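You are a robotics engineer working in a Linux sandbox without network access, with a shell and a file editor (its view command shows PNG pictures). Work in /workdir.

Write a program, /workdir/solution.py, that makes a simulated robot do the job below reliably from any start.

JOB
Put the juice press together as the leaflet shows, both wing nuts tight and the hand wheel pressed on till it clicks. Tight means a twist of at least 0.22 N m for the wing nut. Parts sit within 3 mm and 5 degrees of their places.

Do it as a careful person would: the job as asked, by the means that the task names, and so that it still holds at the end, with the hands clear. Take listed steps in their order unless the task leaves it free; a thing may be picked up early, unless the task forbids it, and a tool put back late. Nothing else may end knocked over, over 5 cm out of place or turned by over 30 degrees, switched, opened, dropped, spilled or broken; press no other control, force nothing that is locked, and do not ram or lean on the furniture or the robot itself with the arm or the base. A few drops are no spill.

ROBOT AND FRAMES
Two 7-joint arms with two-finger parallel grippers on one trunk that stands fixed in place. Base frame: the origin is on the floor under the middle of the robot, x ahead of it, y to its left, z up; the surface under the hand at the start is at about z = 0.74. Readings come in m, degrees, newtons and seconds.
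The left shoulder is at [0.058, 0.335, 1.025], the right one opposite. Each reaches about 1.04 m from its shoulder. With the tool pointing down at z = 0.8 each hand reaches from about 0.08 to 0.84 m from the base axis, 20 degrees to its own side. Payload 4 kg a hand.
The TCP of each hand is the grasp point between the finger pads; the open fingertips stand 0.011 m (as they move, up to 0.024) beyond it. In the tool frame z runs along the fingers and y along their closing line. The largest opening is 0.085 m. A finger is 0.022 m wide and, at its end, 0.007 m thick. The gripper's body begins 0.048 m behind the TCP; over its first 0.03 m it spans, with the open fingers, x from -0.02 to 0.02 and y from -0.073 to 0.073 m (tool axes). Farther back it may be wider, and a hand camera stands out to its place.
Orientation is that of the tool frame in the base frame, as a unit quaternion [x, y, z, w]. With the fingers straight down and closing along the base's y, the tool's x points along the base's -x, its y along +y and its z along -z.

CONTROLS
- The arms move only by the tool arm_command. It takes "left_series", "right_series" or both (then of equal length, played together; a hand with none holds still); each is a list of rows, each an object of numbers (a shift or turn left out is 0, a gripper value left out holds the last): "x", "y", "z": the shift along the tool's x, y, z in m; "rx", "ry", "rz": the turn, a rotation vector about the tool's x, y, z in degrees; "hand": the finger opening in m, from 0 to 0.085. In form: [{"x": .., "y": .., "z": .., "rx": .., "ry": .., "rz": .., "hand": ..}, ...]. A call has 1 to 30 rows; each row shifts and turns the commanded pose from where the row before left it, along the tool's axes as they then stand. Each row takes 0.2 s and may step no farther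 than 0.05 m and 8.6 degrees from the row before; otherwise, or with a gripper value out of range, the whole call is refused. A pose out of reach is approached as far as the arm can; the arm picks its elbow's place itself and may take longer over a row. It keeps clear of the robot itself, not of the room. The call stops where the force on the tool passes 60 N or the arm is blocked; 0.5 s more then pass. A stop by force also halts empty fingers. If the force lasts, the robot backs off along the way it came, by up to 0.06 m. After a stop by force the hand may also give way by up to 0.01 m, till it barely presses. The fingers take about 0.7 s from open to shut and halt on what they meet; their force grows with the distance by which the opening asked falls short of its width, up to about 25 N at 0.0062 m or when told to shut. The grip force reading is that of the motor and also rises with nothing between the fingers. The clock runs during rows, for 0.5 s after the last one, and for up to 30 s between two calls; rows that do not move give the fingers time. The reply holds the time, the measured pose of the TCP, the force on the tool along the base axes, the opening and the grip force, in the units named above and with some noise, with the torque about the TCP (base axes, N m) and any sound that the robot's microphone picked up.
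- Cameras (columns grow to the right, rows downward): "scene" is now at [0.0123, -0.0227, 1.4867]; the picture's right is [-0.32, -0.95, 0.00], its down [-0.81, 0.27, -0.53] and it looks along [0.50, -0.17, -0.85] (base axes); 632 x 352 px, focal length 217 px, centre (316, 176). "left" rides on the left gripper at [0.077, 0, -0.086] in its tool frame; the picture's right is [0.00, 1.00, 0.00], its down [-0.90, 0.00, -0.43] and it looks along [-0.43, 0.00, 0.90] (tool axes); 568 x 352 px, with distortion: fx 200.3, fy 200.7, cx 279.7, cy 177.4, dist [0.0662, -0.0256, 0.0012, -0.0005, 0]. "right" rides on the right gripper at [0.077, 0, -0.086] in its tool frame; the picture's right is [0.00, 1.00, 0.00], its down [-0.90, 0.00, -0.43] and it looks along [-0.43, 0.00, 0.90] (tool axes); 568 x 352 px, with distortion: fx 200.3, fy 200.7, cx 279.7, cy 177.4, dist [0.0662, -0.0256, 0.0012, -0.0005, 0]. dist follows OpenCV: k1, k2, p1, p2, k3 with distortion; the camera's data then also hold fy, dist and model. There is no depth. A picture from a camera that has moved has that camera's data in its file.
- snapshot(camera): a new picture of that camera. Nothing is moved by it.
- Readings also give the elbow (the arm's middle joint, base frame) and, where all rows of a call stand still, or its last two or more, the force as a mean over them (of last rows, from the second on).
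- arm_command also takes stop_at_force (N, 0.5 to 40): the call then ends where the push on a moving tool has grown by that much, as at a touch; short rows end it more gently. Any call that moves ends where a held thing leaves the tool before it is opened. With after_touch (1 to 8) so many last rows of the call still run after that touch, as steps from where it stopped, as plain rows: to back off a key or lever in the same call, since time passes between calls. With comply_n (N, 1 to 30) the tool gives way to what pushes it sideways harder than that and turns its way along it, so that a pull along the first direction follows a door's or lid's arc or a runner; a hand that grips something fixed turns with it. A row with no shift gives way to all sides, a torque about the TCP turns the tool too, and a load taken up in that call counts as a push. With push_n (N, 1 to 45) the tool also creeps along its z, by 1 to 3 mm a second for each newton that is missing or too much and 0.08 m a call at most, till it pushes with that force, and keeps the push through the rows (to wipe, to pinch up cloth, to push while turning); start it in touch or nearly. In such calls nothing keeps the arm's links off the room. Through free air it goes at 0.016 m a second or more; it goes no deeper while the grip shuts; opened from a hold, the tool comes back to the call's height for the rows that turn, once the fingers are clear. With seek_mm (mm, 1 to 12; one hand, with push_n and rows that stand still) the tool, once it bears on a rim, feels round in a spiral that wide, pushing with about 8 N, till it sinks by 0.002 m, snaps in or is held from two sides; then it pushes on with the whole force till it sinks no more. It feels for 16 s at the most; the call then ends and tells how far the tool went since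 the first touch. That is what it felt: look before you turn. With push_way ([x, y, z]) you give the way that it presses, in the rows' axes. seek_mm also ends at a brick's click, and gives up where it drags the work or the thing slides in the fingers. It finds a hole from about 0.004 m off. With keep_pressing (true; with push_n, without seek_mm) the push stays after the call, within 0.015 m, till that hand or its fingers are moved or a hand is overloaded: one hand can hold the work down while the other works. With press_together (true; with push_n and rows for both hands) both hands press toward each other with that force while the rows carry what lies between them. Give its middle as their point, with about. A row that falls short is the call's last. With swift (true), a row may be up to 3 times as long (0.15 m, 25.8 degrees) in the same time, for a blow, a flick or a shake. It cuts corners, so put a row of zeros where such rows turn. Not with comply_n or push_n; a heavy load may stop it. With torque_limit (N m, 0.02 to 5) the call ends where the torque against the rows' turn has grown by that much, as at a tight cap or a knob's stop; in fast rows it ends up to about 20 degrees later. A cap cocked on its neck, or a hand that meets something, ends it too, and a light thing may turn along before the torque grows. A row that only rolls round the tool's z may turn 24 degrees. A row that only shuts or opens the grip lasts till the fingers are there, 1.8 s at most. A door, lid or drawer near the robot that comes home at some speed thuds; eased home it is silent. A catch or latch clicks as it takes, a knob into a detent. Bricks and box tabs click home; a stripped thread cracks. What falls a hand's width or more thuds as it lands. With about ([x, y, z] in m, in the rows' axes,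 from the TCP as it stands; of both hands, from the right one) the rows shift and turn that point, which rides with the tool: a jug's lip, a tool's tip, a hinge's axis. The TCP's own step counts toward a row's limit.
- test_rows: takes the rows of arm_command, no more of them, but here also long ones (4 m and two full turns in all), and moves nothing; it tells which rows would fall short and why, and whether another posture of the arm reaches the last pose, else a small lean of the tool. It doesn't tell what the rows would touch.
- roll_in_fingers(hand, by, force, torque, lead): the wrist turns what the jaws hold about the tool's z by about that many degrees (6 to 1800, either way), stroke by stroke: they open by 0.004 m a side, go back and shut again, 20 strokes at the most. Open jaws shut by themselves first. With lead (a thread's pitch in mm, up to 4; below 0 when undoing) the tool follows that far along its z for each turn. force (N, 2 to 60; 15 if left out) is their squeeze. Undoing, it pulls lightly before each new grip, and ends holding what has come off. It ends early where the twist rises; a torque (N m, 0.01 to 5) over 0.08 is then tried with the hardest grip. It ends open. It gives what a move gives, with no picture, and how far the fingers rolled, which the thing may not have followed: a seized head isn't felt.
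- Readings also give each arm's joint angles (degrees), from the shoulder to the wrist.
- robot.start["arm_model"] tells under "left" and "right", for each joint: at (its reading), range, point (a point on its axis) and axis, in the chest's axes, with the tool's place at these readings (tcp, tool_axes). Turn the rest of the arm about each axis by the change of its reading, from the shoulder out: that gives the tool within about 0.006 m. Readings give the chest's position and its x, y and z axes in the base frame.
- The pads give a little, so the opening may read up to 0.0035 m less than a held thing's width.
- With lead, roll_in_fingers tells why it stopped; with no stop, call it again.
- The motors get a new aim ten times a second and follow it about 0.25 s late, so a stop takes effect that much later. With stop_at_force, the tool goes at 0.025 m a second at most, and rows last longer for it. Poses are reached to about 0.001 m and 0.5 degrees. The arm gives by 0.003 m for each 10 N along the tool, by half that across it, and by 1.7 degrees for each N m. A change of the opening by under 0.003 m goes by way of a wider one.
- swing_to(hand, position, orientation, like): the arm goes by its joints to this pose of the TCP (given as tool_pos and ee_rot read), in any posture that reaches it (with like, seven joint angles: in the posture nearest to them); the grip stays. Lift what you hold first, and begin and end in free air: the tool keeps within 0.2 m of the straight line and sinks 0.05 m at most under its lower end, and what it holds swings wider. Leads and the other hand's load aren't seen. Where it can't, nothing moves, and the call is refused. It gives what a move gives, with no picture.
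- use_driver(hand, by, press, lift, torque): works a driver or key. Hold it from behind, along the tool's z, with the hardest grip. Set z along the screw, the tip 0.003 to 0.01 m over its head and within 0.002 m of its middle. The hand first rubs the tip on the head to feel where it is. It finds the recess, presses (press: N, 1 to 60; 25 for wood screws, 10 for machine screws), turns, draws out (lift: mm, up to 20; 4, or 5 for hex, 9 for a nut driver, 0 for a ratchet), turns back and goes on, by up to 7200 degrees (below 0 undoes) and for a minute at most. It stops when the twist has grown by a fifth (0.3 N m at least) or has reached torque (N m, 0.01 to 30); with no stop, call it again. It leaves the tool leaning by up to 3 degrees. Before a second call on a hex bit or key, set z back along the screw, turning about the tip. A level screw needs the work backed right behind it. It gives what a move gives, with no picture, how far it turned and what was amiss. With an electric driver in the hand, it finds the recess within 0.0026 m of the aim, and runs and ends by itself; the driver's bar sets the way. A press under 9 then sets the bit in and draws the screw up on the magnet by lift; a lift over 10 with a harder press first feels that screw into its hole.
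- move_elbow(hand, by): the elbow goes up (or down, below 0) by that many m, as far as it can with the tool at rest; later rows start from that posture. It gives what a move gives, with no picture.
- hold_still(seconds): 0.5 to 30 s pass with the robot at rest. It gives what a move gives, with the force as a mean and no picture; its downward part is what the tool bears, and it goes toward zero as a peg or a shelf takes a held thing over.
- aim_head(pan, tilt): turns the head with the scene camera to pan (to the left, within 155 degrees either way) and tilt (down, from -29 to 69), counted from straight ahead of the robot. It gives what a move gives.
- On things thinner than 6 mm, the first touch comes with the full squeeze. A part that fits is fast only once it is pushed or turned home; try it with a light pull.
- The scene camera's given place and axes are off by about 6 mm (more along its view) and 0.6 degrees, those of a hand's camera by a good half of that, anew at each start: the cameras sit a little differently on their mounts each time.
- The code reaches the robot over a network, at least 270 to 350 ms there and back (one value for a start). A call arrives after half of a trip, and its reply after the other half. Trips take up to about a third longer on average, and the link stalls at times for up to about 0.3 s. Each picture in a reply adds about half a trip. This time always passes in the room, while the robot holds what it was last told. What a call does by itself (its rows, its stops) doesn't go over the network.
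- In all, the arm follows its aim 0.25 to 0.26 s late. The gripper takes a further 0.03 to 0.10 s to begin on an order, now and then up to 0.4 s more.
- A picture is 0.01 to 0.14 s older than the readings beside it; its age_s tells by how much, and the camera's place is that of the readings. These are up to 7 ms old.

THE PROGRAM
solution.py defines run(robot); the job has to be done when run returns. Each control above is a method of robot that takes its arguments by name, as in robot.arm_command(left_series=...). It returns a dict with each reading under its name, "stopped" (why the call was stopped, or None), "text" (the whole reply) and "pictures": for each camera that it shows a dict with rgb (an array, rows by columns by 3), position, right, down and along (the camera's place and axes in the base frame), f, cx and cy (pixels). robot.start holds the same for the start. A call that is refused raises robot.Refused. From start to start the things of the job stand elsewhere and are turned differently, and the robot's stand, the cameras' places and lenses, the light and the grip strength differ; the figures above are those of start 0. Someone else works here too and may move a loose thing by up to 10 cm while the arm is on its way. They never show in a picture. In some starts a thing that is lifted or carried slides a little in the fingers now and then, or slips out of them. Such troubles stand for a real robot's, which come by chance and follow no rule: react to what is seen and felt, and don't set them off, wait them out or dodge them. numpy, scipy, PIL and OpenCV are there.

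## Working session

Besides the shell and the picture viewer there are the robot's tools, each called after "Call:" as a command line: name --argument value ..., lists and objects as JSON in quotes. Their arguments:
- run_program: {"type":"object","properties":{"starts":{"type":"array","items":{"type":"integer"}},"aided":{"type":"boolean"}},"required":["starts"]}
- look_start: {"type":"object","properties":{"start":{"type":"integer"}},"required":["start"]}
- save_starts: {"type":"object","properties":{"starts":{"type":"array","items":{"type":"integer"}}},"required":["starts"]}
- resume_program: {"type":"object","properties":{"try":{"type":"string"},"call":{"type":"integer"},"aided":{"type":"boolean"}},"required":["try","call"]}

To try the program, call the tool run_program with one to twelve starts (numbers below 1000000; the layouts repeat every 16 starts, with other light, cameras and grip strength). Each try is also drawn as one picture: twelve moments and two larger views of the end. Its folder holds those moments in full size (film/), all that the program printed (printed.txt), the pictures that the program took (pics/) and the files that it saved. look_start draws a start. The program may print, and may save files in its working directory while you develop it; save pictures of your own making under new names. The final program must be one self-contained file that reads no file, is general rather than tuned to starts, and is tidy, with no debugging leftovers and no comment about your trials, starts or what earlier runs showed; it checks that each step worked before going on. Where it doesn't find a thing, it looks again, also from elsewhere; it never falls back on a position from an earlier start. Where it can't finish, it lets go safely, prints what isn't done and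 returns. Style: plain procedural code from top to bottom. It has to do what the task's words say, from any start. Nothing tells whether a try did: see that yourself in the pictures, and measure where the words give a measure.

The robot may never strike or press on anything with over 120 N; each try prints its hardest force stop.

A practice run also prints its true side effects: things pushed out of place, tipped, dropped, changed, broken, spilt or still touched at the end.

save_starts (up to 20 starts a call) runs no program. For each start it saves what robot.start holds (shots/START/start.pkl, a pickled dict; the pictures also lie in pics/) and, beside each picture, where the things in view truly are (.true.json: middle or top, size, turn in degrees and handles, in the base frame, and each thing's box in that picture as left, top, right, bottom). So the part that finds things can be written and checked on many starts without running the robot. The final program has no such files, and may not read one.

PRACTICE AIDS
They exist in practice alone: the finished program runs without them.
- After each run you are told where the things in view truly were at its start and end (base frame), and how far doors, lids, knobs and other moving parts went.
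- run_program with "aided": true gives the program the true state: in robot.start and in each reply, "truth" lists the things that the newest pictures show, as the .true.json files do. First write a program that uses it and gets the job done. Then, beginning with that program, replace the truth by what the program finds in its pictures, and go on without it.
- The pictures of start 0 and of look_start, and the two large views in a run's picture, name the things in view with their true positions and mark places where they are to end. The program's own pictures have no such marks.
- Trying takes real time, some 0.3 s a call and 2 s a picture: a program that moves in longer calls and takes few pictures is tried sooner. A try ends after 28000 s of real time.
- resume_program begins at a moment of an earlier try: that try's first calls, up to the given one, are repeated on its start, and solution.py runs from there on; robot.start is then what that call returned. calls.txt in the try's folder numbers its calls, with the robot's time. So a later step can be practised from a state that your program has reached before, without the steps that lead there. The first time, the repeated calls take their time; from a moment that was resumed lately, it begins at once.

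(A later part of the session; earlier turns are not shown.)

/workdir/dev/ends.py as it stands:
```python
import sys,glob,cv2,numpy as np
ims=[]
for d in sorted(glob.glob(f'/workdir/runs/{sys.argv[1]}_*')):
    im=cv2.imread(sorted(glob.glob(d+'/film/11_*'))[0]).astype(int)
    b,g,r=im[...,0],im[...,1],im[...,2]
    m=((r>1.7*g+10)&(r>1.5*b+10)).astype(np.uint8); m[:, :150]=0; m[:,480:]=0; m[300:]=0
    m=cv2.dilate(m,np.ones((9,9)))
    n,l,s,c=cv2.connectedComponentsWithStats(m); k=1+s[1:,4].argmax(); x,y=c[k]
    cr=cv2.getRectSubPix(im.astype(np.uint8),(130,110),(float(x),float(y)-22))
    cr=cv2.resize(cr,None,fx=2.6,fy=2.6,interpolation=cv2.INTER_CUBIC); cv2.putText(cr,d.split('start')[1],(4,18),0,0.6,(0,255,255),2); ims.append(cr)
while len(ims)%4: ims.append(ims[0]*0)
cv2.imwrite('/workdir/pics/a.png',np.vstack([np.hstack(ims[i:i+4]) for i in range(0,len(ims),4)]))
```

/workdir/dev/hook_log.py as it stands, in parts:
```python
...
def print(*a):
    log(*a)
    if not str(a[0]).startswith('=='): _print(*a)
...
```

Call:
run_program --starts '[308,309,310,311,312,313,314,315,316,317,318,319]'

```text
start 308: the program ran to its end; ended at 1079 s after 492 calls; force stops 0; side effects: none; picture: runs/035_start308/film.png
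truly, at the start (base frame, m): drain plate middle [0.407, 0.215, 0.755], turned 27.0 degrees; juice strainer middle [0.444, -0.144, 0.757], turned 153.0 degrees; oak stave middle [0.525, 0.182, 0.802], turned -82.0 degrees; oak stave middle [0.531, 0.143, 0.802], turned -82.0 degrees; oak stave middle [0.537, 0.103, 0.802], turned -82.0 degrees; oak stave middle [0.543, 0.064, 0.802], turned -82.0 degrees; oak stave middle [0.548, 0.024, 0.802], turned -82.0 degrees; oak stave middle [0.554, -0.015, 0.802], turned -82.0 degrees; oak stave middle [0.594, 0.193, 0.802], turned -82.0 degrees; oak stave middle [0.6, 0.153, 0.802], turned -82.0 degrees; oak stave middle [0.606, 0.113, 0.802], turned -82.0 degrees; oak stave middle [0.612, 0.074, 0.802], turned -82.0 degrees; oak stave middle [0.618, 0.034, 0.802], turned -82.0 degrees; oak stave middle [0.624, -0.005, 0.802], turned -82.0 degrees; basket hoop middle [0.578, -0.643, 0.749], turned 116.0 degrees; press head middle [0.647, -0.342, 0.798], turned -63.0 degrees
truly, at the end (base frame, m): drain plate middle [0.571, -0.21, 0.783], turned -18.0 degrees; juice strainer middle [0.464, -0.211, 0.779], turned 124.0 degrees; oak stave middle [0.508, -0.21, 0.818], turned -90.0 degrees; oak stave middle [0.516, -0.241, 0.818], turned -60.0 degrees; oak stave middle [0.601, -0.264, 0.818], turned -150.0 degrees; oak stave middle [0.539, -0.264, 0.818], turned 150.0 degrees; oak stave middle [0.624, -0.241, 0.818], turned -120.0 degrees; oak stave middle [0.57, -0.272, 0.818], turned 0.0 degrees; oak stave middle [0.54, -0.157, 0.818], turned 30.0 degrees; oak stave middle [0.601, -0.157, 0.818], turned -30.0 degrees; oak stave middle [0.516, -0.179, 0.818], turned -120.0 degrees; oak stave middle [0.624, -0.179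, 0.818], turned 120.0 degrees; oak stave middle [0.632, -0.21, 0.818], turned -90.0 degrees; oak stave middle [0.57, -0.149, 0.818], turned 0.0 degrees; basket hoop middle [0.57, -0.211, 0.864], turned -180.0 degrees; press head middle [0.571, -0.211, 0.898], turned 90.0 degrees
The press is put together.

start 309: the program ran to its end; ended at 1342 s after 538 calls; force stops 0; side effects: none; picture: runs/035_start309/film.png
truly, at the start (base frame, m): drain plate middle [0.514, 0.016, 0.755], turned -146.0 degrees; juice strainer middle [0.408, -0.151, 0.757], turned 47.0 degrees; oak stave middle [0.654, 0.087, 0.802], turned -96.0 degrees; oak stave middle [0.65, 0.047, 0.802], turned -96.0 degrees; oak stave middle [0.645, 0.007, 0.802], turned -96.0 degrees; oak stave middle [0.641, -0.032, 0.802], turned -96.0 degrees; oak stave middle [0.636, -0.072, 0.802], turned -96.0 degrees; oak stave middle [0.632, -0.112, 0.802], turned -96.0 degrees; oak stave middle [0.724, 0.079, 0.802], turned -96.0 degrees; oak stave middle [0.719, 0.039, 0.802], turned -96.0 degrees; oak stave middle [0.715, 0.0, 0.802], turned -96.0 degrees; oak stave middle [0.71, -0.04, 0.802], turned -96.0 degrees; oak stave middle [0.706, -0.08, 0.802], turned -96.0 degrees; oak stave middle [0.701, -0.12, 0.802], turned -96.0 degrees; basket hoop middle [0.418, -0.484, 0.749], turned 102.0 degrees; press head middle [0.619, -0.561, 0.798], turned -70.0 degrees
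truly, at the end (base frame, m): drain plate middle [0.57, -0.261, 0.783], turned -161.0 degrees; juice strainer middle [0.463, -0.261, 0.779], turned 15.0 degrees; oak stave middle [0.508, -0.26, 0.818], turned 90.0 degrees; oak stave middle [0.516, -0.291, 0.818], turned 120.0 degrees; oak stave middle [0.601, -0.314, 0.818], turned -150.0 degrees; oak stave middle [0.538, -0.314, 0.818], turned 150.0 degrees; oak stave middle [0.57, -0.321, 0.818], turned 1.0 degrees; oak stave middle [0.539, -0.206, 0.818], turned -150.0 degrees; oak stave middle [0.516, -0.229, 0.818], turned -120.0 degrees; oak stave middle [0.57, -0.198, 0.818], turned 0.0 degrees; basket hoop middle [0.571, -0.26, 0.864], turned 145.0 degrees; press head middle [0.569, -0.259, 0.898], turned 90.0 degrees; wing nut middle [0.57, -0.372, 0.939], turned -4.0 degrees; wing nut middle [0.57, -0.148, 0.939], turned -164.0 degrees; hand wheel middle [0.569, -0.259, 0.96], turned 45.0 degrees
The wing nut could not be taken where it was last seen.
The wing nut goes on the table, to be gripped anew.
The hand wheel has slipped from the fingers.
The hand wheel goes on the table, to be gripped anew.
The press is put together.

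start 310: the program ran to its end; ended at 957 s after 420 calls; force stops 0; side effects: none; picture: runs/035_start310/film.png
truly, at the start (base frame, m): drain plate middle [0.62, 0.213, 0.755], turned -165.0 degrees; juice strainer middle [0.453, 0.129, 0.757], turned -174.0 degrees; oak stave middle [0.564, 0.037, 0.802], turned -83.0 degrees; oak stave middle [0.568, -0.002, 0.802], turned -83.0 degrees; oak stave middle [0.573, -0.042, 0.802], turned -83.0 degrees; oak stave middle [0.578, -0.082, 0.802], turned -83.0 degrees; oak stave middle [0.583, -0.122, 0.802], turned -83.0 degrees; oak stave middle [0.587, -0.161, 0.802], turned -83.0 degrees; oak stave middle [0.633, 0.046, 0.802], turned -83.0 degrees; oak stave middle [0.638, 0.006, 0.802], turned -83.0 degrees; oak stave middle [0.643, -0.034, 0.802], turned -83.0 degrees; oak stave middle [0.647, -0.074, 0.802], turned -83.0 degrees; oak stave middle [0.652, -0.113, 0.802], turned -83.0 degrees; oak stave middle [0.657, -0.153, 0.802], turned -83.0 degrees; basket hoop middle [0.389, -0.413, 0.749], turned -162.0 degrees; press head middle [0.491, -0.642, 0.798], turned 8.0 degrees
truly, at the end (base frame, m): drain plate middle [0.52, -0.259, 0.783], turned 165.0 degrees; juice strainer middle [0.413, -0.259, 0.779], turned 142.0 degrees; oak stave middle [0.551, -0.313, 0.818], turned -150.0 degrees; oak stave middle [0.489, -0.313, 0.818], turned 150.0 degrees; oak stave middle [0.582, -0.26, 0.818], turned -90.0 degrees; oak stave middle [0.489, -0.206, 0.818], turned -150.0 degrees; oak stave middle [0.52, -0.322, 0.818], turned 0.0 degrees; oak stave middle [0.466, -0.229, 0.818], turned -120.0 degrees; oak stave middle [0.466, -0.291, 0.818], turned -60.0 degrees; oak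 stave middle [0.458, -0.26, 0.818], turned -90.0 degrees; oak stave middle [0.52, -0.198, 0.818], turned 0.0 degrees; basket hoop middle [0.52, -0.259, 0.864], turned -131.0 degrees; press head middle [0.52, -0.259, 0.898], turned 90.0 degrees; wing nut middle [0.52, -0.148, 0.939], turned 10.0 degrees; wing nut middle [0.52, -0.372, 0.939], turned -15.0 degrees; hand wheel middle [0.52, -0.259, 0.96], turned 165.0 degrees
The press is put together.

start 311: the program ran to its end; ended at 1153 s after 498 calls; force stops 0; side effects: none; picture: runs/035_start311/film.png
truly, at the start (base frame, m): drain plate middle [0.329, 0.086, 0.755], turned 97.0 degrees; juice strainer middle [0.346, -0.101, 0.757], turned 177.0 degrees; oak stave middle [0.446, 0.168, 0.802], turned -90.0 degrees; oak stave middle [0.446, 0.128, 0.802], turned -90.0 degrees; oak stave middle [0.446, 0.088, 0.802], turned -90.0 degrees; oak stave middle [0.446, 0.048, 0.802], turned -90.0 degrees; oak stave middle [0.446, 0.008, 0.802], turned -90.0 degrees; oak stave middle [0.445, -0.032, 0.802], turned -90.0 degrees; oak stave middle [0.516, 0.168, 0.802], turned -90.0 degrees; oak stave middle [0.516, 0.128, 0.802], turned -90.0 degrees; oak stave middle [0.516, 0.088, 0.802], turned -90.0 degrees; oak stave middle [0.516, 0.048, 0.802], turned -90.0 degrees; oak stave middle [0.516, 0.008, 0.802], turned -90.0 degrees; oak stave middle [0.515, -0.032, 0.802], turned -90.0 degrees; basket hoop middle [0.375, -0.382, 0.749], turned -43.0 degrees; press head middle [0.565, -0.613, 0.798], turned 1.0 degrees
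truly, at the end (base frame, m): drain plate middle [0.469, -0.21, 0.783], turned 53.0 degrees; juice strainer middle [0.364, -0.211, 0.779], turned -59.0 degrees; oak stave middle [0.501, -0.263, 0.818], turned -150.0 degrees; oak stave middle [0.439, -0.263, 0.818], turned 150.0 degrees; oak stave middle [0.524, -0.241, 0.818], turned -120.0 degrees; oak stave middle [0.439, -0.156, 0.818], turned -150.0 degrees; oak stave middle [0.471, -0.148, 0.818], turned -180.0 degrees; oak stave middle [0.416, -0.24, 0.818], turned -60.0 degrees; oak stave middle [0.524, -0.178, 0.818], turned 120.0 degrees; oak stave middle [0.417, -0.179, 0.818], turned -120.0 degrees; oak stave middle [0.408, -0.21, 0.818], turned -90.0 degrees; oak stave middle [0.47, -0.272, 0.818], turned 0.0 degrees; basket hoop middle [0.471, -0.209, 0.864], turned -31.0 degrees; press head middle [0.471, -0.209, 0.898], turned 90.0 degrees; wing nut middle [0.47, -0.098, 0.939], turned -53.0 degrees; wing nut middle [0.47, -0.322, 0.939], turned 177.0 degrees
The strainer could not be taken where it was last seen.
The press is put together.

start 312: the program ran to its end; ended at 1145 s after 494 calls; force stops 0; side effects: none; picture: runs/035_start312/film.png
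truly, at the start (base frame, m): drain plate middle [0.328, -0.13, 0.755], turned 36.0 degrees; juice strainer middle [0.369, 0.114, 0.757], turned 19.0 degrees; oak stave middle [0.444, 0.19, 0.802], turned -89.0 degrees; oak stave middle [0.445, 0.15, 0.802], turned -89.0 degrees; oak stave middle [0.445, 0.11, 0.802], turned -89.0 degrees; oak stave middle [0.446, 0.07, 0.802], turned -89.0 degrees; oak stave middle [0.447, 0.03, 0.802], turned -89.0 degrees; oak stave middle [0.448, -0.01, 0.802], turned -89.0 degrees; oak stave middle [0.514, 0.191, 0.802], turned -89.0 degrees; oak stave middle [0.515, 0.151, 0.802], turned -89.0 degrees; oak stave middle [0.515, 0.111, 0.802], turned -89.0 degrees; oak stave middle [0.516, 0.071, 0.802], turned -89.0 degrees; oak stave middle [0.517, 0.031, 0.802], turned -89.0 degrees; oak stave middle [0.518, -0.009, 0.802], turned -89.0 degrees; basket hoop middle [0.321, -0.505, 0.749], turned 81.0 degrees; press head middle [0.582, -0.501, 0.798], turned 84.0 degrees
truly, at the end (base frame, m): drain plate middle [0.47, -0.21, 0.783], turned -16.0 degrees; juice strainer middle [0.363, -0.209, 0.779], turned -42.0 degrees; oak stave middle [0.501, -0.264, 0.818], turned -150.0 degrees; oak stave middle [0.439, -0.263, 0.818], turned 150.0 degrees; oak stave middle [0.523, -0.241, 0.818], turned -120.0 degrees; oak stave middle [0.416, -0.241, 0.818], turned -60.0 degrees; oak stave middle [0.409, -0.21, 0.818], turned -90.0 degrees; oak stave middle [0.501, -0.156, 0.818], turned 150.0 degrees; oak stave middle [0.47, -0.148, 0.818], turned -180.0 degrees; oak stave middle [0.439, -0.156, 0.818], turned -150.0 degrees; oak stave middle [0.532, -0.21, 0.818], turned -90.0 degrees; oak stave middle [0.524, -0.179, 0.818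], turned 120.0 degrees; oak stave middle [0.417, -0.179, 0.818], turned -120.0 degrees; oak stave middle [0.47, -0.272, 0.818], turned 0.0 degrees; basket hoop middle [0.47, -0.209, 0.864], turned -175.0 degrees; press head middle [0.471, -0.209, 0.898], turned -90.0 degrees
The drain plate could not be taken where it was last seen.
The press is put together.

start 313: the program ran to its end; ended at 1383 s after 583 calls; force stops 0; side effects: none; picture: runs/035_start313/film.png
truly, at the start (base frame, m): drain plate middle [0.352, 0.107, 0.755], turned 139.0 degrees; juice strainer middle [0.491, 0.323, 0.757], turned 164.0 degrees; oak stave middle [0.489, 0.245, 0.802], turned -87.0 degrees; oak stave middle [0.491, 0.205, 0.802], turned -87.0 degrees; oak stave middle [0.494, 0.165, 0.802], turned -87.0 degrees; oak stave middle [0.496, 0.125, 0.802], turned -87.0 degrees; oak stave middle [0.498, 0.085, 0.802], turned -87.0 degrees; oak stave middle [0.5, 0.045, 0.802], turned -87.0 degrees; oak stave middle [0.559, 0.249, 0.802], turned -87.0 degrees; oak stave middle [0.561, 0.209, 0.802], turned -87.0 degrees; oak stave middle [0.563, 0.169, 0.802], turned -87.0 degrees; oak stave middle [0.566, 0.129, 0.802], turned -87.0 degrees; oak stave middle [0.568, 0.089, 0.802], turned -87.0 degrees; oak stave middle [0.57, 0.049, 0.802], turned -87.0 degrees; basket hoop middle [0.367, -0.394, 0.749], turned -94.0 degrees; press head middle [0.561, -0.526, 0.798], turned -80.0 degrees
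truly, at the end (base frame, m): drain plate middle [0.521, -0.16, 0.783], turned 89.0 degrees; juice strainer middle [0.414, -0.16, 0.779], turned 123.0 degrees; oak stave middle [0.52, -0.098, 0.818], turned -180.0 degrees; oak stave middle [0.466, -0.129, 0.818], turned -120.0 degrees; oak stave middle [0.551, -0.214, 0.818], turned -150.0 degrees; oak stave middle [0.489, -0.214, 0.818], turned 150.0 degrees; oak stave middle [0.574, -0.191, 0.818], turned -120.0 degrees; oak stave middle [0.52, -0.222, 0.818], turned 0.0 degrees; oak stave middle [0.489, -0.107, 0.818], turned 30.0 degrees; oak stave middle [0.457, -0.16, 0.818], turned -90.0 degrees; oak stave middle [0.466, -0.191, 0.818], turned -60.0 degrees; oak stave middle [0.581, -0.16, 0.818], turned -90.0 degrees; basket hoop middle [0.519, -0.161, 0.864], turned -17.0 degrees; press head middle [0.521, -0.161, 0.898], turned 90.0 degrees; wing nut middle [0.52, -0.048, 0.939], turned 39.0 degrees; wing nut middle [0.52, -0.272, 0.939], turned -22.0 degrees
The strainer could not be taken where it was last seen.
The stave has slipped from the fingers.
The stave goes on the table, to be gripped anew.
The press is put together.

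start 314: the program ran to its end; ended at 1235 s after 538 calls; force stops 0; side effects: none; picture: runs/035_start314/film.png
truly, at the start (base frame, m): drain plate middle [0.41, 0.078, 0.755], turned 168.0 degrees; juice strainer middle [0.547, 0.245, 0.757], turned -12.0 degrees; oak stave middle [0.573, 0.124, 0.802], turned -77.0 degrees; oak stave middle [0.582, 0.085, 0.802], turned -77.0 degrees; oak stave middle [0.591, 0.046, 0.802], turned -77.0 degrees; oak stave middle [0.6, 0.007, 0.802], turned -77.0 degrees; oak stave middle [0.609, -0.032, 0.802], turned -77.0 degrees; oak stave middle [0.618, -0.071, 0.802], turned -77.0 degrees; oak stave middle [0.641, 0.14, 0.802], turned -77.0 degrees; oak stave middle [0.65, 0.101, 0.802], turned -77.0 degrees; oak stave middle [0.659, 0.062, 0.802], turned -77.0 degrees; oak stave middle [0.668, 0.023, 0.802], turned -77.0 degrees; oak stave middle [0.677, -0.016, 0.802], turned -77.0 degrees; oak stave middle [0.686, -0.055, 0.802], turned -77.0 degrees; basket hoop middle [0.438, -0.352, 0.749], turned -4.0 degrees; press head middle [0.662, -0.302, 0.798], turned 66.0 degrees
truly, at the end (base frame, m): drain plate middle [0.571, -0.21, 0.783], turned 136.0 degrees; juice strainer middle [0.464, -0.21, 0.779], turned 7.0 degrees; oak stave middle [0.632, -0.21, 0.818], turned -90.0 degrees; oak stave middle [0.516, -0.241, 0.818], turned -60.0 degrees; oak stave middle [0.601, -0.264, 0.818], turned -150.0 degrees; oak stave middle [0.539, -0.264, 0.818], turned 150.0 degrees; oak stave middle [0.57, -0.272, 0.818], turned 0.0 degrees; oak stave middle [0.54, -0.157, 0.818], turned 30.0 degrees; oak stave middle [0.517, -0.178, 0.818], turned -120.0 degrees; oak stave middle [0.508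, -0.209, 0.818], turned -90.0 degrees; oak stave middle [0.57, -0.148, 0.818], turned 0.0 degrees; basket hoop middle [0.57, -0.21, 0.864], turned 53.0 degrees; press head middle [0.571, -0.21, 0.898], turned 90.0 degrees; wing nut middle [0.57, -0.322, 0.939], turned -8.0 degrees; wing nut middle [0.57, -0.098, 0.939], turned -172.0 degrees; hand wheel middle [0.571, -0.21, 0.96], turned 47.0 degrees
The hoop is off its place and cannot be slid there as things stand.
The press is put together.

start 315: the program ran to its end; ended at 1063 s after 435 calls; force stops 0; side effects: none; picture: runs/035_start315/film.png
truly, at the start (base frame, m): drain plate middle [0.398, -0.132, 0.755], turned -29.0 degrees; juice strainer middle [0.297, 0.002, 0.757], turned -63.0 degrees; oak stave middle [0.474, 0.199, 0.802], turned -91.0 degrees; oak stave middle [0.472, 0.159, 0.802], turned -91.0 degrees; oak stave middle [0.471, 0.119, 0.802], turned -91.0 degrees; oak stave middle [0.47, 0.079, 0.802], turned -91.0 degrees; oak stave middle [0.469, 0.039, 0.802], turned -91.0 degrees; oak stave middle [0.468, -0.001, 0.802], turned -91.0 degrees; oak stave middle [0.543, 0.197, 0.802], turned -91.0 degrees; oak stave middle [0.542, 0.157, 0.802], turned -91.0 degrees; oak stave middle [0.541, 0.117, 0.802], turned -91.0 degrees; oak stave middle [0.54, 0.077, 0.802], turned -91.0 degrees; oak stave middle [0.539, 0.037, 0.802], turned -91.0 degrees; oak stave middle [0.538, -0.003, 0.802], turned -91.0 degrees; basket hoop middle [0.326, -0.43, 0.749], turned 104.0 degrees; press head middle [0.593, -0.425, 0.798], turned 97.0 degrees
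truly, at the end (base frame, m): drain plate middle [0.471, -0.21, 0.783], turned -43.0 degrees; juice strainer middle [0.363, -0.21, 0.779], turned -104.0 degrees; oak stave middle [0.439, -0.156, 0.818], turned -150.0 degrees; oak stave middle [0.501, -0.264, 0.818], turned -150.0 degrees; oak stave middle [0.439, -0.264, 0.818], turned 150.0 degrees; oak stave middle [0.524, -0.241, 0.818], turned -120.0 degrees; oak stave middle [0.533, -0.21, 0.818], turned -90.0 degrees; oak stave middle [0.501, -0.156, 0.818], turned 150.0 degrees; oak stave middle [0.416, -0.179, 0.818], turned -120.0 degrees; oak stave middle [0.417, -0.241, 0.818], turned -60.0 degrees; oak stave middle [0.523, -0.178, 0.818], turned 120.0 degrees; oak stave middle [0.408, -0.21, 0.818], turned -90.0 degrees; oak stave middle [0.47, -0.272, 0.818], turned 0.0 degrees; basket hoop middle [0.471, -0.209, 0.864], turned -159.0 degrees; press head middle [0.471, -0.209, 0.898], turned -90.0 degrees; wing nut middle [0.47, -0.322, 0.939], turned 175.0 degrees
The press is put together.

start 316: the program ran to its end; ended at 1377 s after 588 calls; force stops 0; side effects: none; picture: runs/035_start316/film.png
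truly, at the start (base frame, m): drain plate middle [0.287, 0.222, 0.755], turned -117.0 degrees; juice strainer middle [0.292, -0.121, 0.757], turned 13.0 degrees; oak stave middle [0.44, 0.184, 0.802], turned -102.0 degrees; oak stave middle [0.431, 0.145, 0.802], turned -102.0 degrees; oak stave middle [0.423, 0.106, 0.802], turned -102.0 degrees; oak stave middle [0.414, 0.067, 0.802], turned -102.0 degrees; oak stave middle [0.406, 0.028, 0.802], turned -102.0 degrees; oak stave middle [0.397, -0.011, 0.802], turned -102.0 degrees; oak stave middle [0.508, 0.169, 0.802], turned -102.0 degrees; oak stave middle [0.5, 0.13, 0.802], turned -102.0 degrees; oak stave middle [0.491, 0.091, 0.802], turned -102.0 degrees; oak stave middle [0.483, 0.052, 0.802], turned -102.0 degrees; oak stave middle [0.474, 0.013, 0.802], turned -102.0 degrees; oak stave middle [0.466, -0.026, 0.802], turned -102.0 degrees; basket hoop middle [0.305, -0.366, 0.749], turned -126.0 degrees; press head middle [0.508, -0.526, 0.798], turned -96.0 degrees
truly, at the end (base frame, m): drain plate middle [0.471, -0.21, 0.783], turned -164.0 degrees; juice strainer middle [0.363, -0.21, 0.779], turned -33.0 degrees; oak stave middle [0.501, -0.263, 0.818], turned -150.0 degrees; oak stave middle [0.438, -0.264, 0.818], turned 150.0 degrees; oak stave middle [0.524, -0.241, 0.818], turned -120.0 degrees; oak stave middle [0.416, -0.241, 0.818], turned -60.0 degrees; oak stave middle [0.523, -0.179, 0.818], turned 120.0 degrees; oak stave middle [0.408, -0.21, 0.818], turned -89.0 degrees; oak stave middle [0.439, -0.156, 0.818], turned -151.0 degrees; oak stave middle [0.532, -0.21, 0.818], turned -90.0 degrees; oak stave middle [0.501, -0.157, 0.818], turned 150.0 degrees; oak stave middle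 [0.416, -0.179, 0.818], turned -120.0 degrees; oak stave middle [0.47, -0.272, 0.818], turned 0.0 degrees; oak stave middle [0.47, -0.148, 0.818], turned 0.0 degrees; basket hoop middle [0.471, -0.21, 0.864], turned -52.0 degrees; press head middle [0.471, -0.209, 0.898], turned 90.0 degrees
The drain plate has slipped from the fingers.
The stave could not be taken where it was last seen.
The press head could not be taken where it was last seen.
The wing nut has slipped from the fingers.
The press is put together.

start 317: the program ran to its end; ended at 1033 s after 476 calls; force stops 0; side effects: none; picture: runs/035_start317/film.png
truly, at the start (base frame, m): drain plate middle [0.436, 0.092, 0.755], turned -106.0 degrees; juice strainer middle [0.371, -0.078, 0.757], turned -150.0 degrees; oak stave middle [0.555, 0.145, 0.802], turned -90.0 degrees; oak stave middle [0.555, 0.105, 0.802], turned -90.0 degrees; oak stave middle [0.555, 0.065, 0.802], turned -90.0 degrees; oak stave middle [0.555, 0.025, 0.802], turned -90.0 degrees; oak stave middle [0.555, -0.015, 0.802], turned -90.0 degrees; oak stave middle [0.555, -0.055, 0.802], turned -90.0 degrees; oak stave middle [0.625, 0.145, 0.802], turned -90.0 degrees; oak stave middle [0.625, 0.105, 0.802], turned -90.0 degrees; oak stave middle [0.625, 0.065, 0.802], turned -90.0 degrees; oak stave middle [0.625, 0.025, 0.802], turned -90.0 degrees; oak stave middle [0.625, -0.015, 0.802], turned -90.0 degrees; oak stave middle [0.625, -0.055, 0.802], turned -90.0 degrees; basket hoop middle [0.525, -0.491, 0.749], turned 148.0 degrees; press head middle [0.713, -0.675, 0.798], turned 97.0 degrees
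truly, at the end (base frame, m): drain plate middle [0.57, -0.259, 0.783], turned -149.0 degrees; juice strainer middle [0.463, -0.259, 0.779], turned 178.0 degrees; oak stave middle [0.624, -0.228, 0.818], turned 120.0 degrees; oak stave middle [0.539, -0.313, 0.818], turned 150.0 degrees; oak stave middle [0.601, -0.313, 0.818], turned -150.0 degrees; oak stave middle [0.517, -0.291, 0.818], turned -60.0 degrees; oak stave middle [0.57, -0.321, 0.818], turned 0.0 degrees; oak stave middle [0.539, -0.206, 0.818], turned -150.0 degrees; oak stave middle [0.602, -0.206, 0.818], turned -30.0 degrees; oak stave middle [0.516, -0.228, 0.818], turned -120.0 degrees; oak stave middle [0.509, -0.26, 0.818], turned -90.0 degrees; oak stave middle [0.632, -0.259, 0.818], turned -90.0 degrees; oak stave middle [0.57, -0.198, 0.818], turned 0.0 degrees; basket hoop middle [0.57, -0.26, 0.864], turned -143.0 degrees; press head middle [0.571, -0.259, 0.898], turned -90.0 degrees; wing nut middle [0.57, -0.148, 0.939], turned 16.0 degrees
The press is put together.

start 318: the program ran to its end; ended at 1199 s after 530 calls; force stops 0; side effects: none; picture: runs/035_start318/film.png
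truly, at the start (base frame, m): drain plate middle [0.359, 0.036, 0.755], turned -79.0 degrees; juice strainer middle [0.318, -0.172, 0.757], turned -175.0 degrees; oak stave middle [0.462, 0.239, 0.802], turned -87.0 degrees; oak stave middle [0.464, 0.199, 0.802], turned -87.0 degrees; oak stave middle [0.467, 0.159, 0.802], turned -87.0 degrees; oak stave middle [0.469, 0.119, 0.802], turned -87.0 degrees; oak stave middle [0.471, 0.079, 0.802], turned -87.0 degrees; oak stave middle [0.473, 0.039, 0.802], turned -87.0 degrees; oak stave middle [0.532, 0.243, 0.802], turned -87.0 degrees; oak stave middle [0.534, 0.203, 0.802], turned -87.0 degrees; oak stave middle [0.537, 0.163, 0.802], turned -87.0 degrees; oak stave middle [0.539, 0.123, 0.802], turned -87.0 degrees; oak stave middle [0.541, 0.083, 0.802], turned -87.0 degrees; oak stave middle [0.543, 0.043, 0.802], turned -87.0 degrees; basket hoop middle [0.371, -0.429, 0.749], turned 123.0 degrees; press head middle [0.597, -0.364, 0.798], turned -83.0 degrees
truly, at the end (base frame, m): drain plate middle [0.469, -0.209, 0.783], turned -114.0 degrees; juice strainer middle [0.364, -0.21, 0.779], turned -101.0 degrees; oak stave middle [0.439, -0.156, 0.818], turned 29.0 degrees; oak stave middle [0.524, -0.178, 0.818], turned 120.0 degrees; oak stave middle [0.5, -0.263, 0.818], turned -150.0 degrees; oak stave middle [0.439, -0.263, 0.818], turned 150.0 degrees; oak stave middle [0.523, -0.241, 0.818], turned -120.0 degrees; oak stave middle [0.417, -0.241, 0.818], turned -60.0 degrees; oak stave middle [0.416, -0.179, 0.818], turned -120.0 degrees; oak stave middle [0.408, -0.21, 0.818], turned -90.0 degrees; oak stave middle [0.532, -0.21, 0.818], turned -90.0 degrees; oak stave middle [0.47, -0.272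, 0.818], turned 0.0 degrees; basket hoop middle [0.47, -0.209, 0.864], turned -179.0 degrees; press head middle [0.471, -0.209, 0.898], turned 90.0 degrees; wing nut middle [0.47, -0.098, 0.939], turned 18.0 degrees; wing nut middle [0.47, -0.322, 0.939], turned -168.0 degrees
The press is put together.

start 319: the program ran to its end; ended at 1330 s after 565 calls; force stops 0; side effects: none; picture: runs/035_start319/film.png
truly, at the start (base frame, m): drain plate middle [0.34, 0.136, 0.755], turned -122.0 degrees; juice strainer middle [0.354, -0.197, 0.757], turned -64.0 degrees; oak stave middle [0.477, 0.182, 0.802], turned -58.0 degrees; oak stave middle [0.498, 0.148, 0.802], turned -58.0 degrees; oak stave middle [0.52, 0.114, 0.802], turned -58.0 degrees; oak stave middle [0.541, 0.08, 0.802], turned -58.0 degrees; oak stave middle [0.562, 0.046, 0.802], turned -58.0 degrees; oak stave middle [0.583, 0.012, 0.802], turned -58.0 degrees; oak stave middle [0.537, 0.219, 0.802], turned -58.0 degrees; oak stave middle [0.558, 0.185, 0.802], turned -58.0 degrees; oak stave middle [0.579, 0.151, 0.802], turned -58.0 degrees; oak stave middle [0.6, 0.117, 0.802], turned -58.0 degrees; oak stave middle [0.621, 0.083, 0.802], turned -58.0 degrees; oak stave middle [0.643, 0.049, 0.802], turned -58.0 degrees; basket hoop middle [0.352, -0.36, 0.749], turned 161.0 degrees; press head middle [0.656, -0.526, 0.798], turned 142.0 degrees
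truly, at the end (base frame, m): drain plate middle [0.47, -0.16, 0.783], turned -151.0 degrees; juice strainer middle [0.363, -0.159, 0.779], turned -120.0 degrees; oak stave middle [0.524, -0.191, 0.818], turned -121.0 degrees; oak stave middle [0.501, -0.214, 0.818], turned -150.0 degrees; oak stave middle [0.531, -0.16, 0.818], turned -90.0 degrees; oak stave middle [0.408, -0.16, 0.818], turned -90.0 degrees; oak stave middle [0.416, -0.191, 0.818], turned -60.0 degrees; oak stave middle [0.439, -0.214, 0.818], turned -30.0 degrees; oak stave middle [0.47, -0.222, 0.818], turned -180.0 degrees; oak stave middle [0.47, -0.098, 0.818], turned -180.0 degrees; oak stave middle [0.439, -0.106, 0.818], turned 30.0 degrees; oak stave middle [0.501, -0.106, 0.818], turned -30.0 degrees; oak stave middle [0.416, -0.128, 0.818], turned -120.0 degrees; oak stave middle [0.523, -0.128, 0.818], turned -59.0 degrees; basket hoop middle [0.469, -0.16, 0.864], turned -105.0 degrees; press head middle [0.47, -0.16, 0.898], turned -90.0 degrees
The press head has slipped from the fingers.
The press is put together.
```

```bash
cd /workdir; python dev/ends.py 035; cmp solution.py clean_035.py && echo same
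```

```text
same
```

View /workdir/pics/a.png

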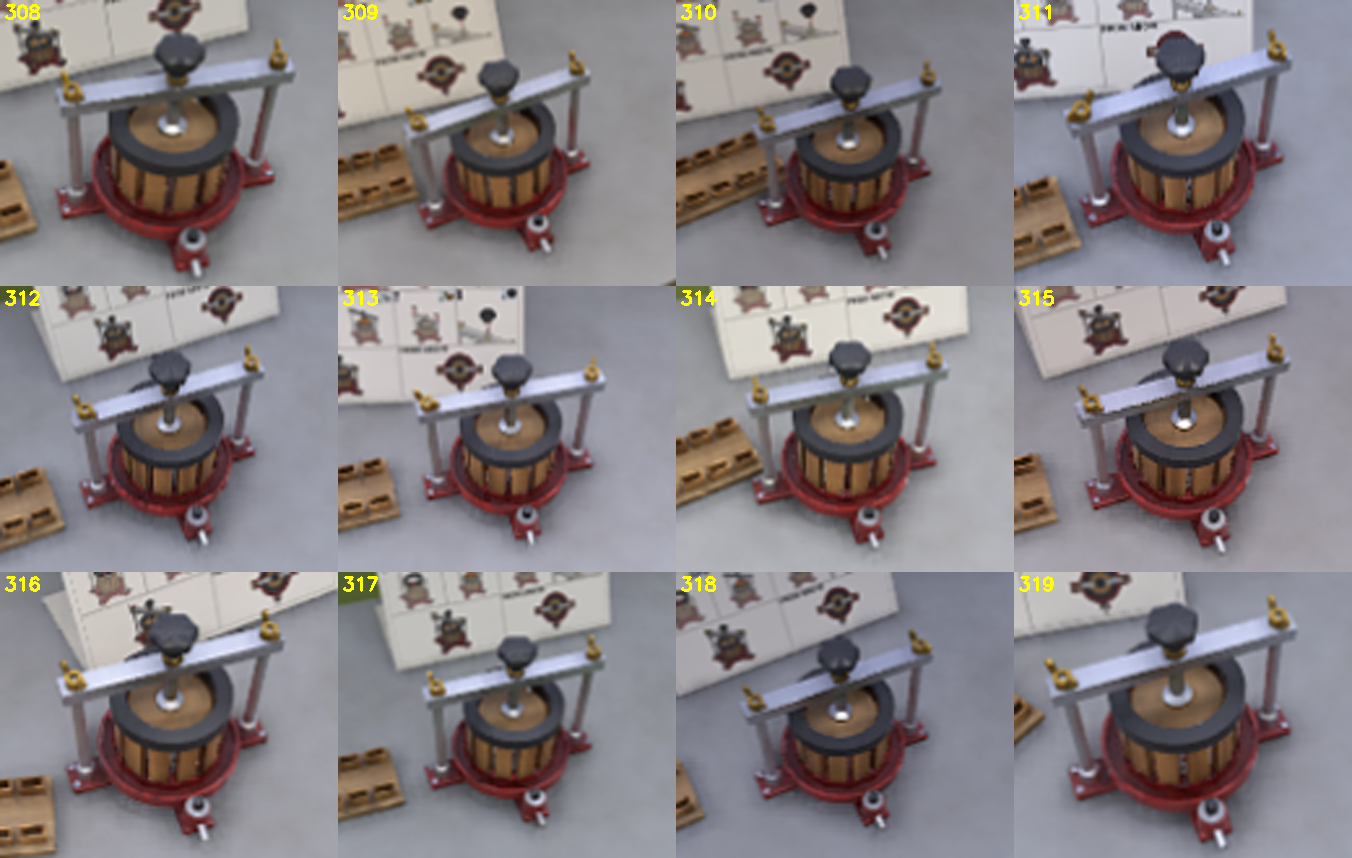

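```bash
cd /workdir && cmp solution.py clean_035.py && echo same && wc -l solution.py && python -c "import ast;ast.parse(open('solution.py').read());print('ok')" && grep -nE "open\(|truth|pickle|np\.load|imread|imwrite|\.save\(" solution.py | head
```

```text
same
1790 solution.py
ok
```

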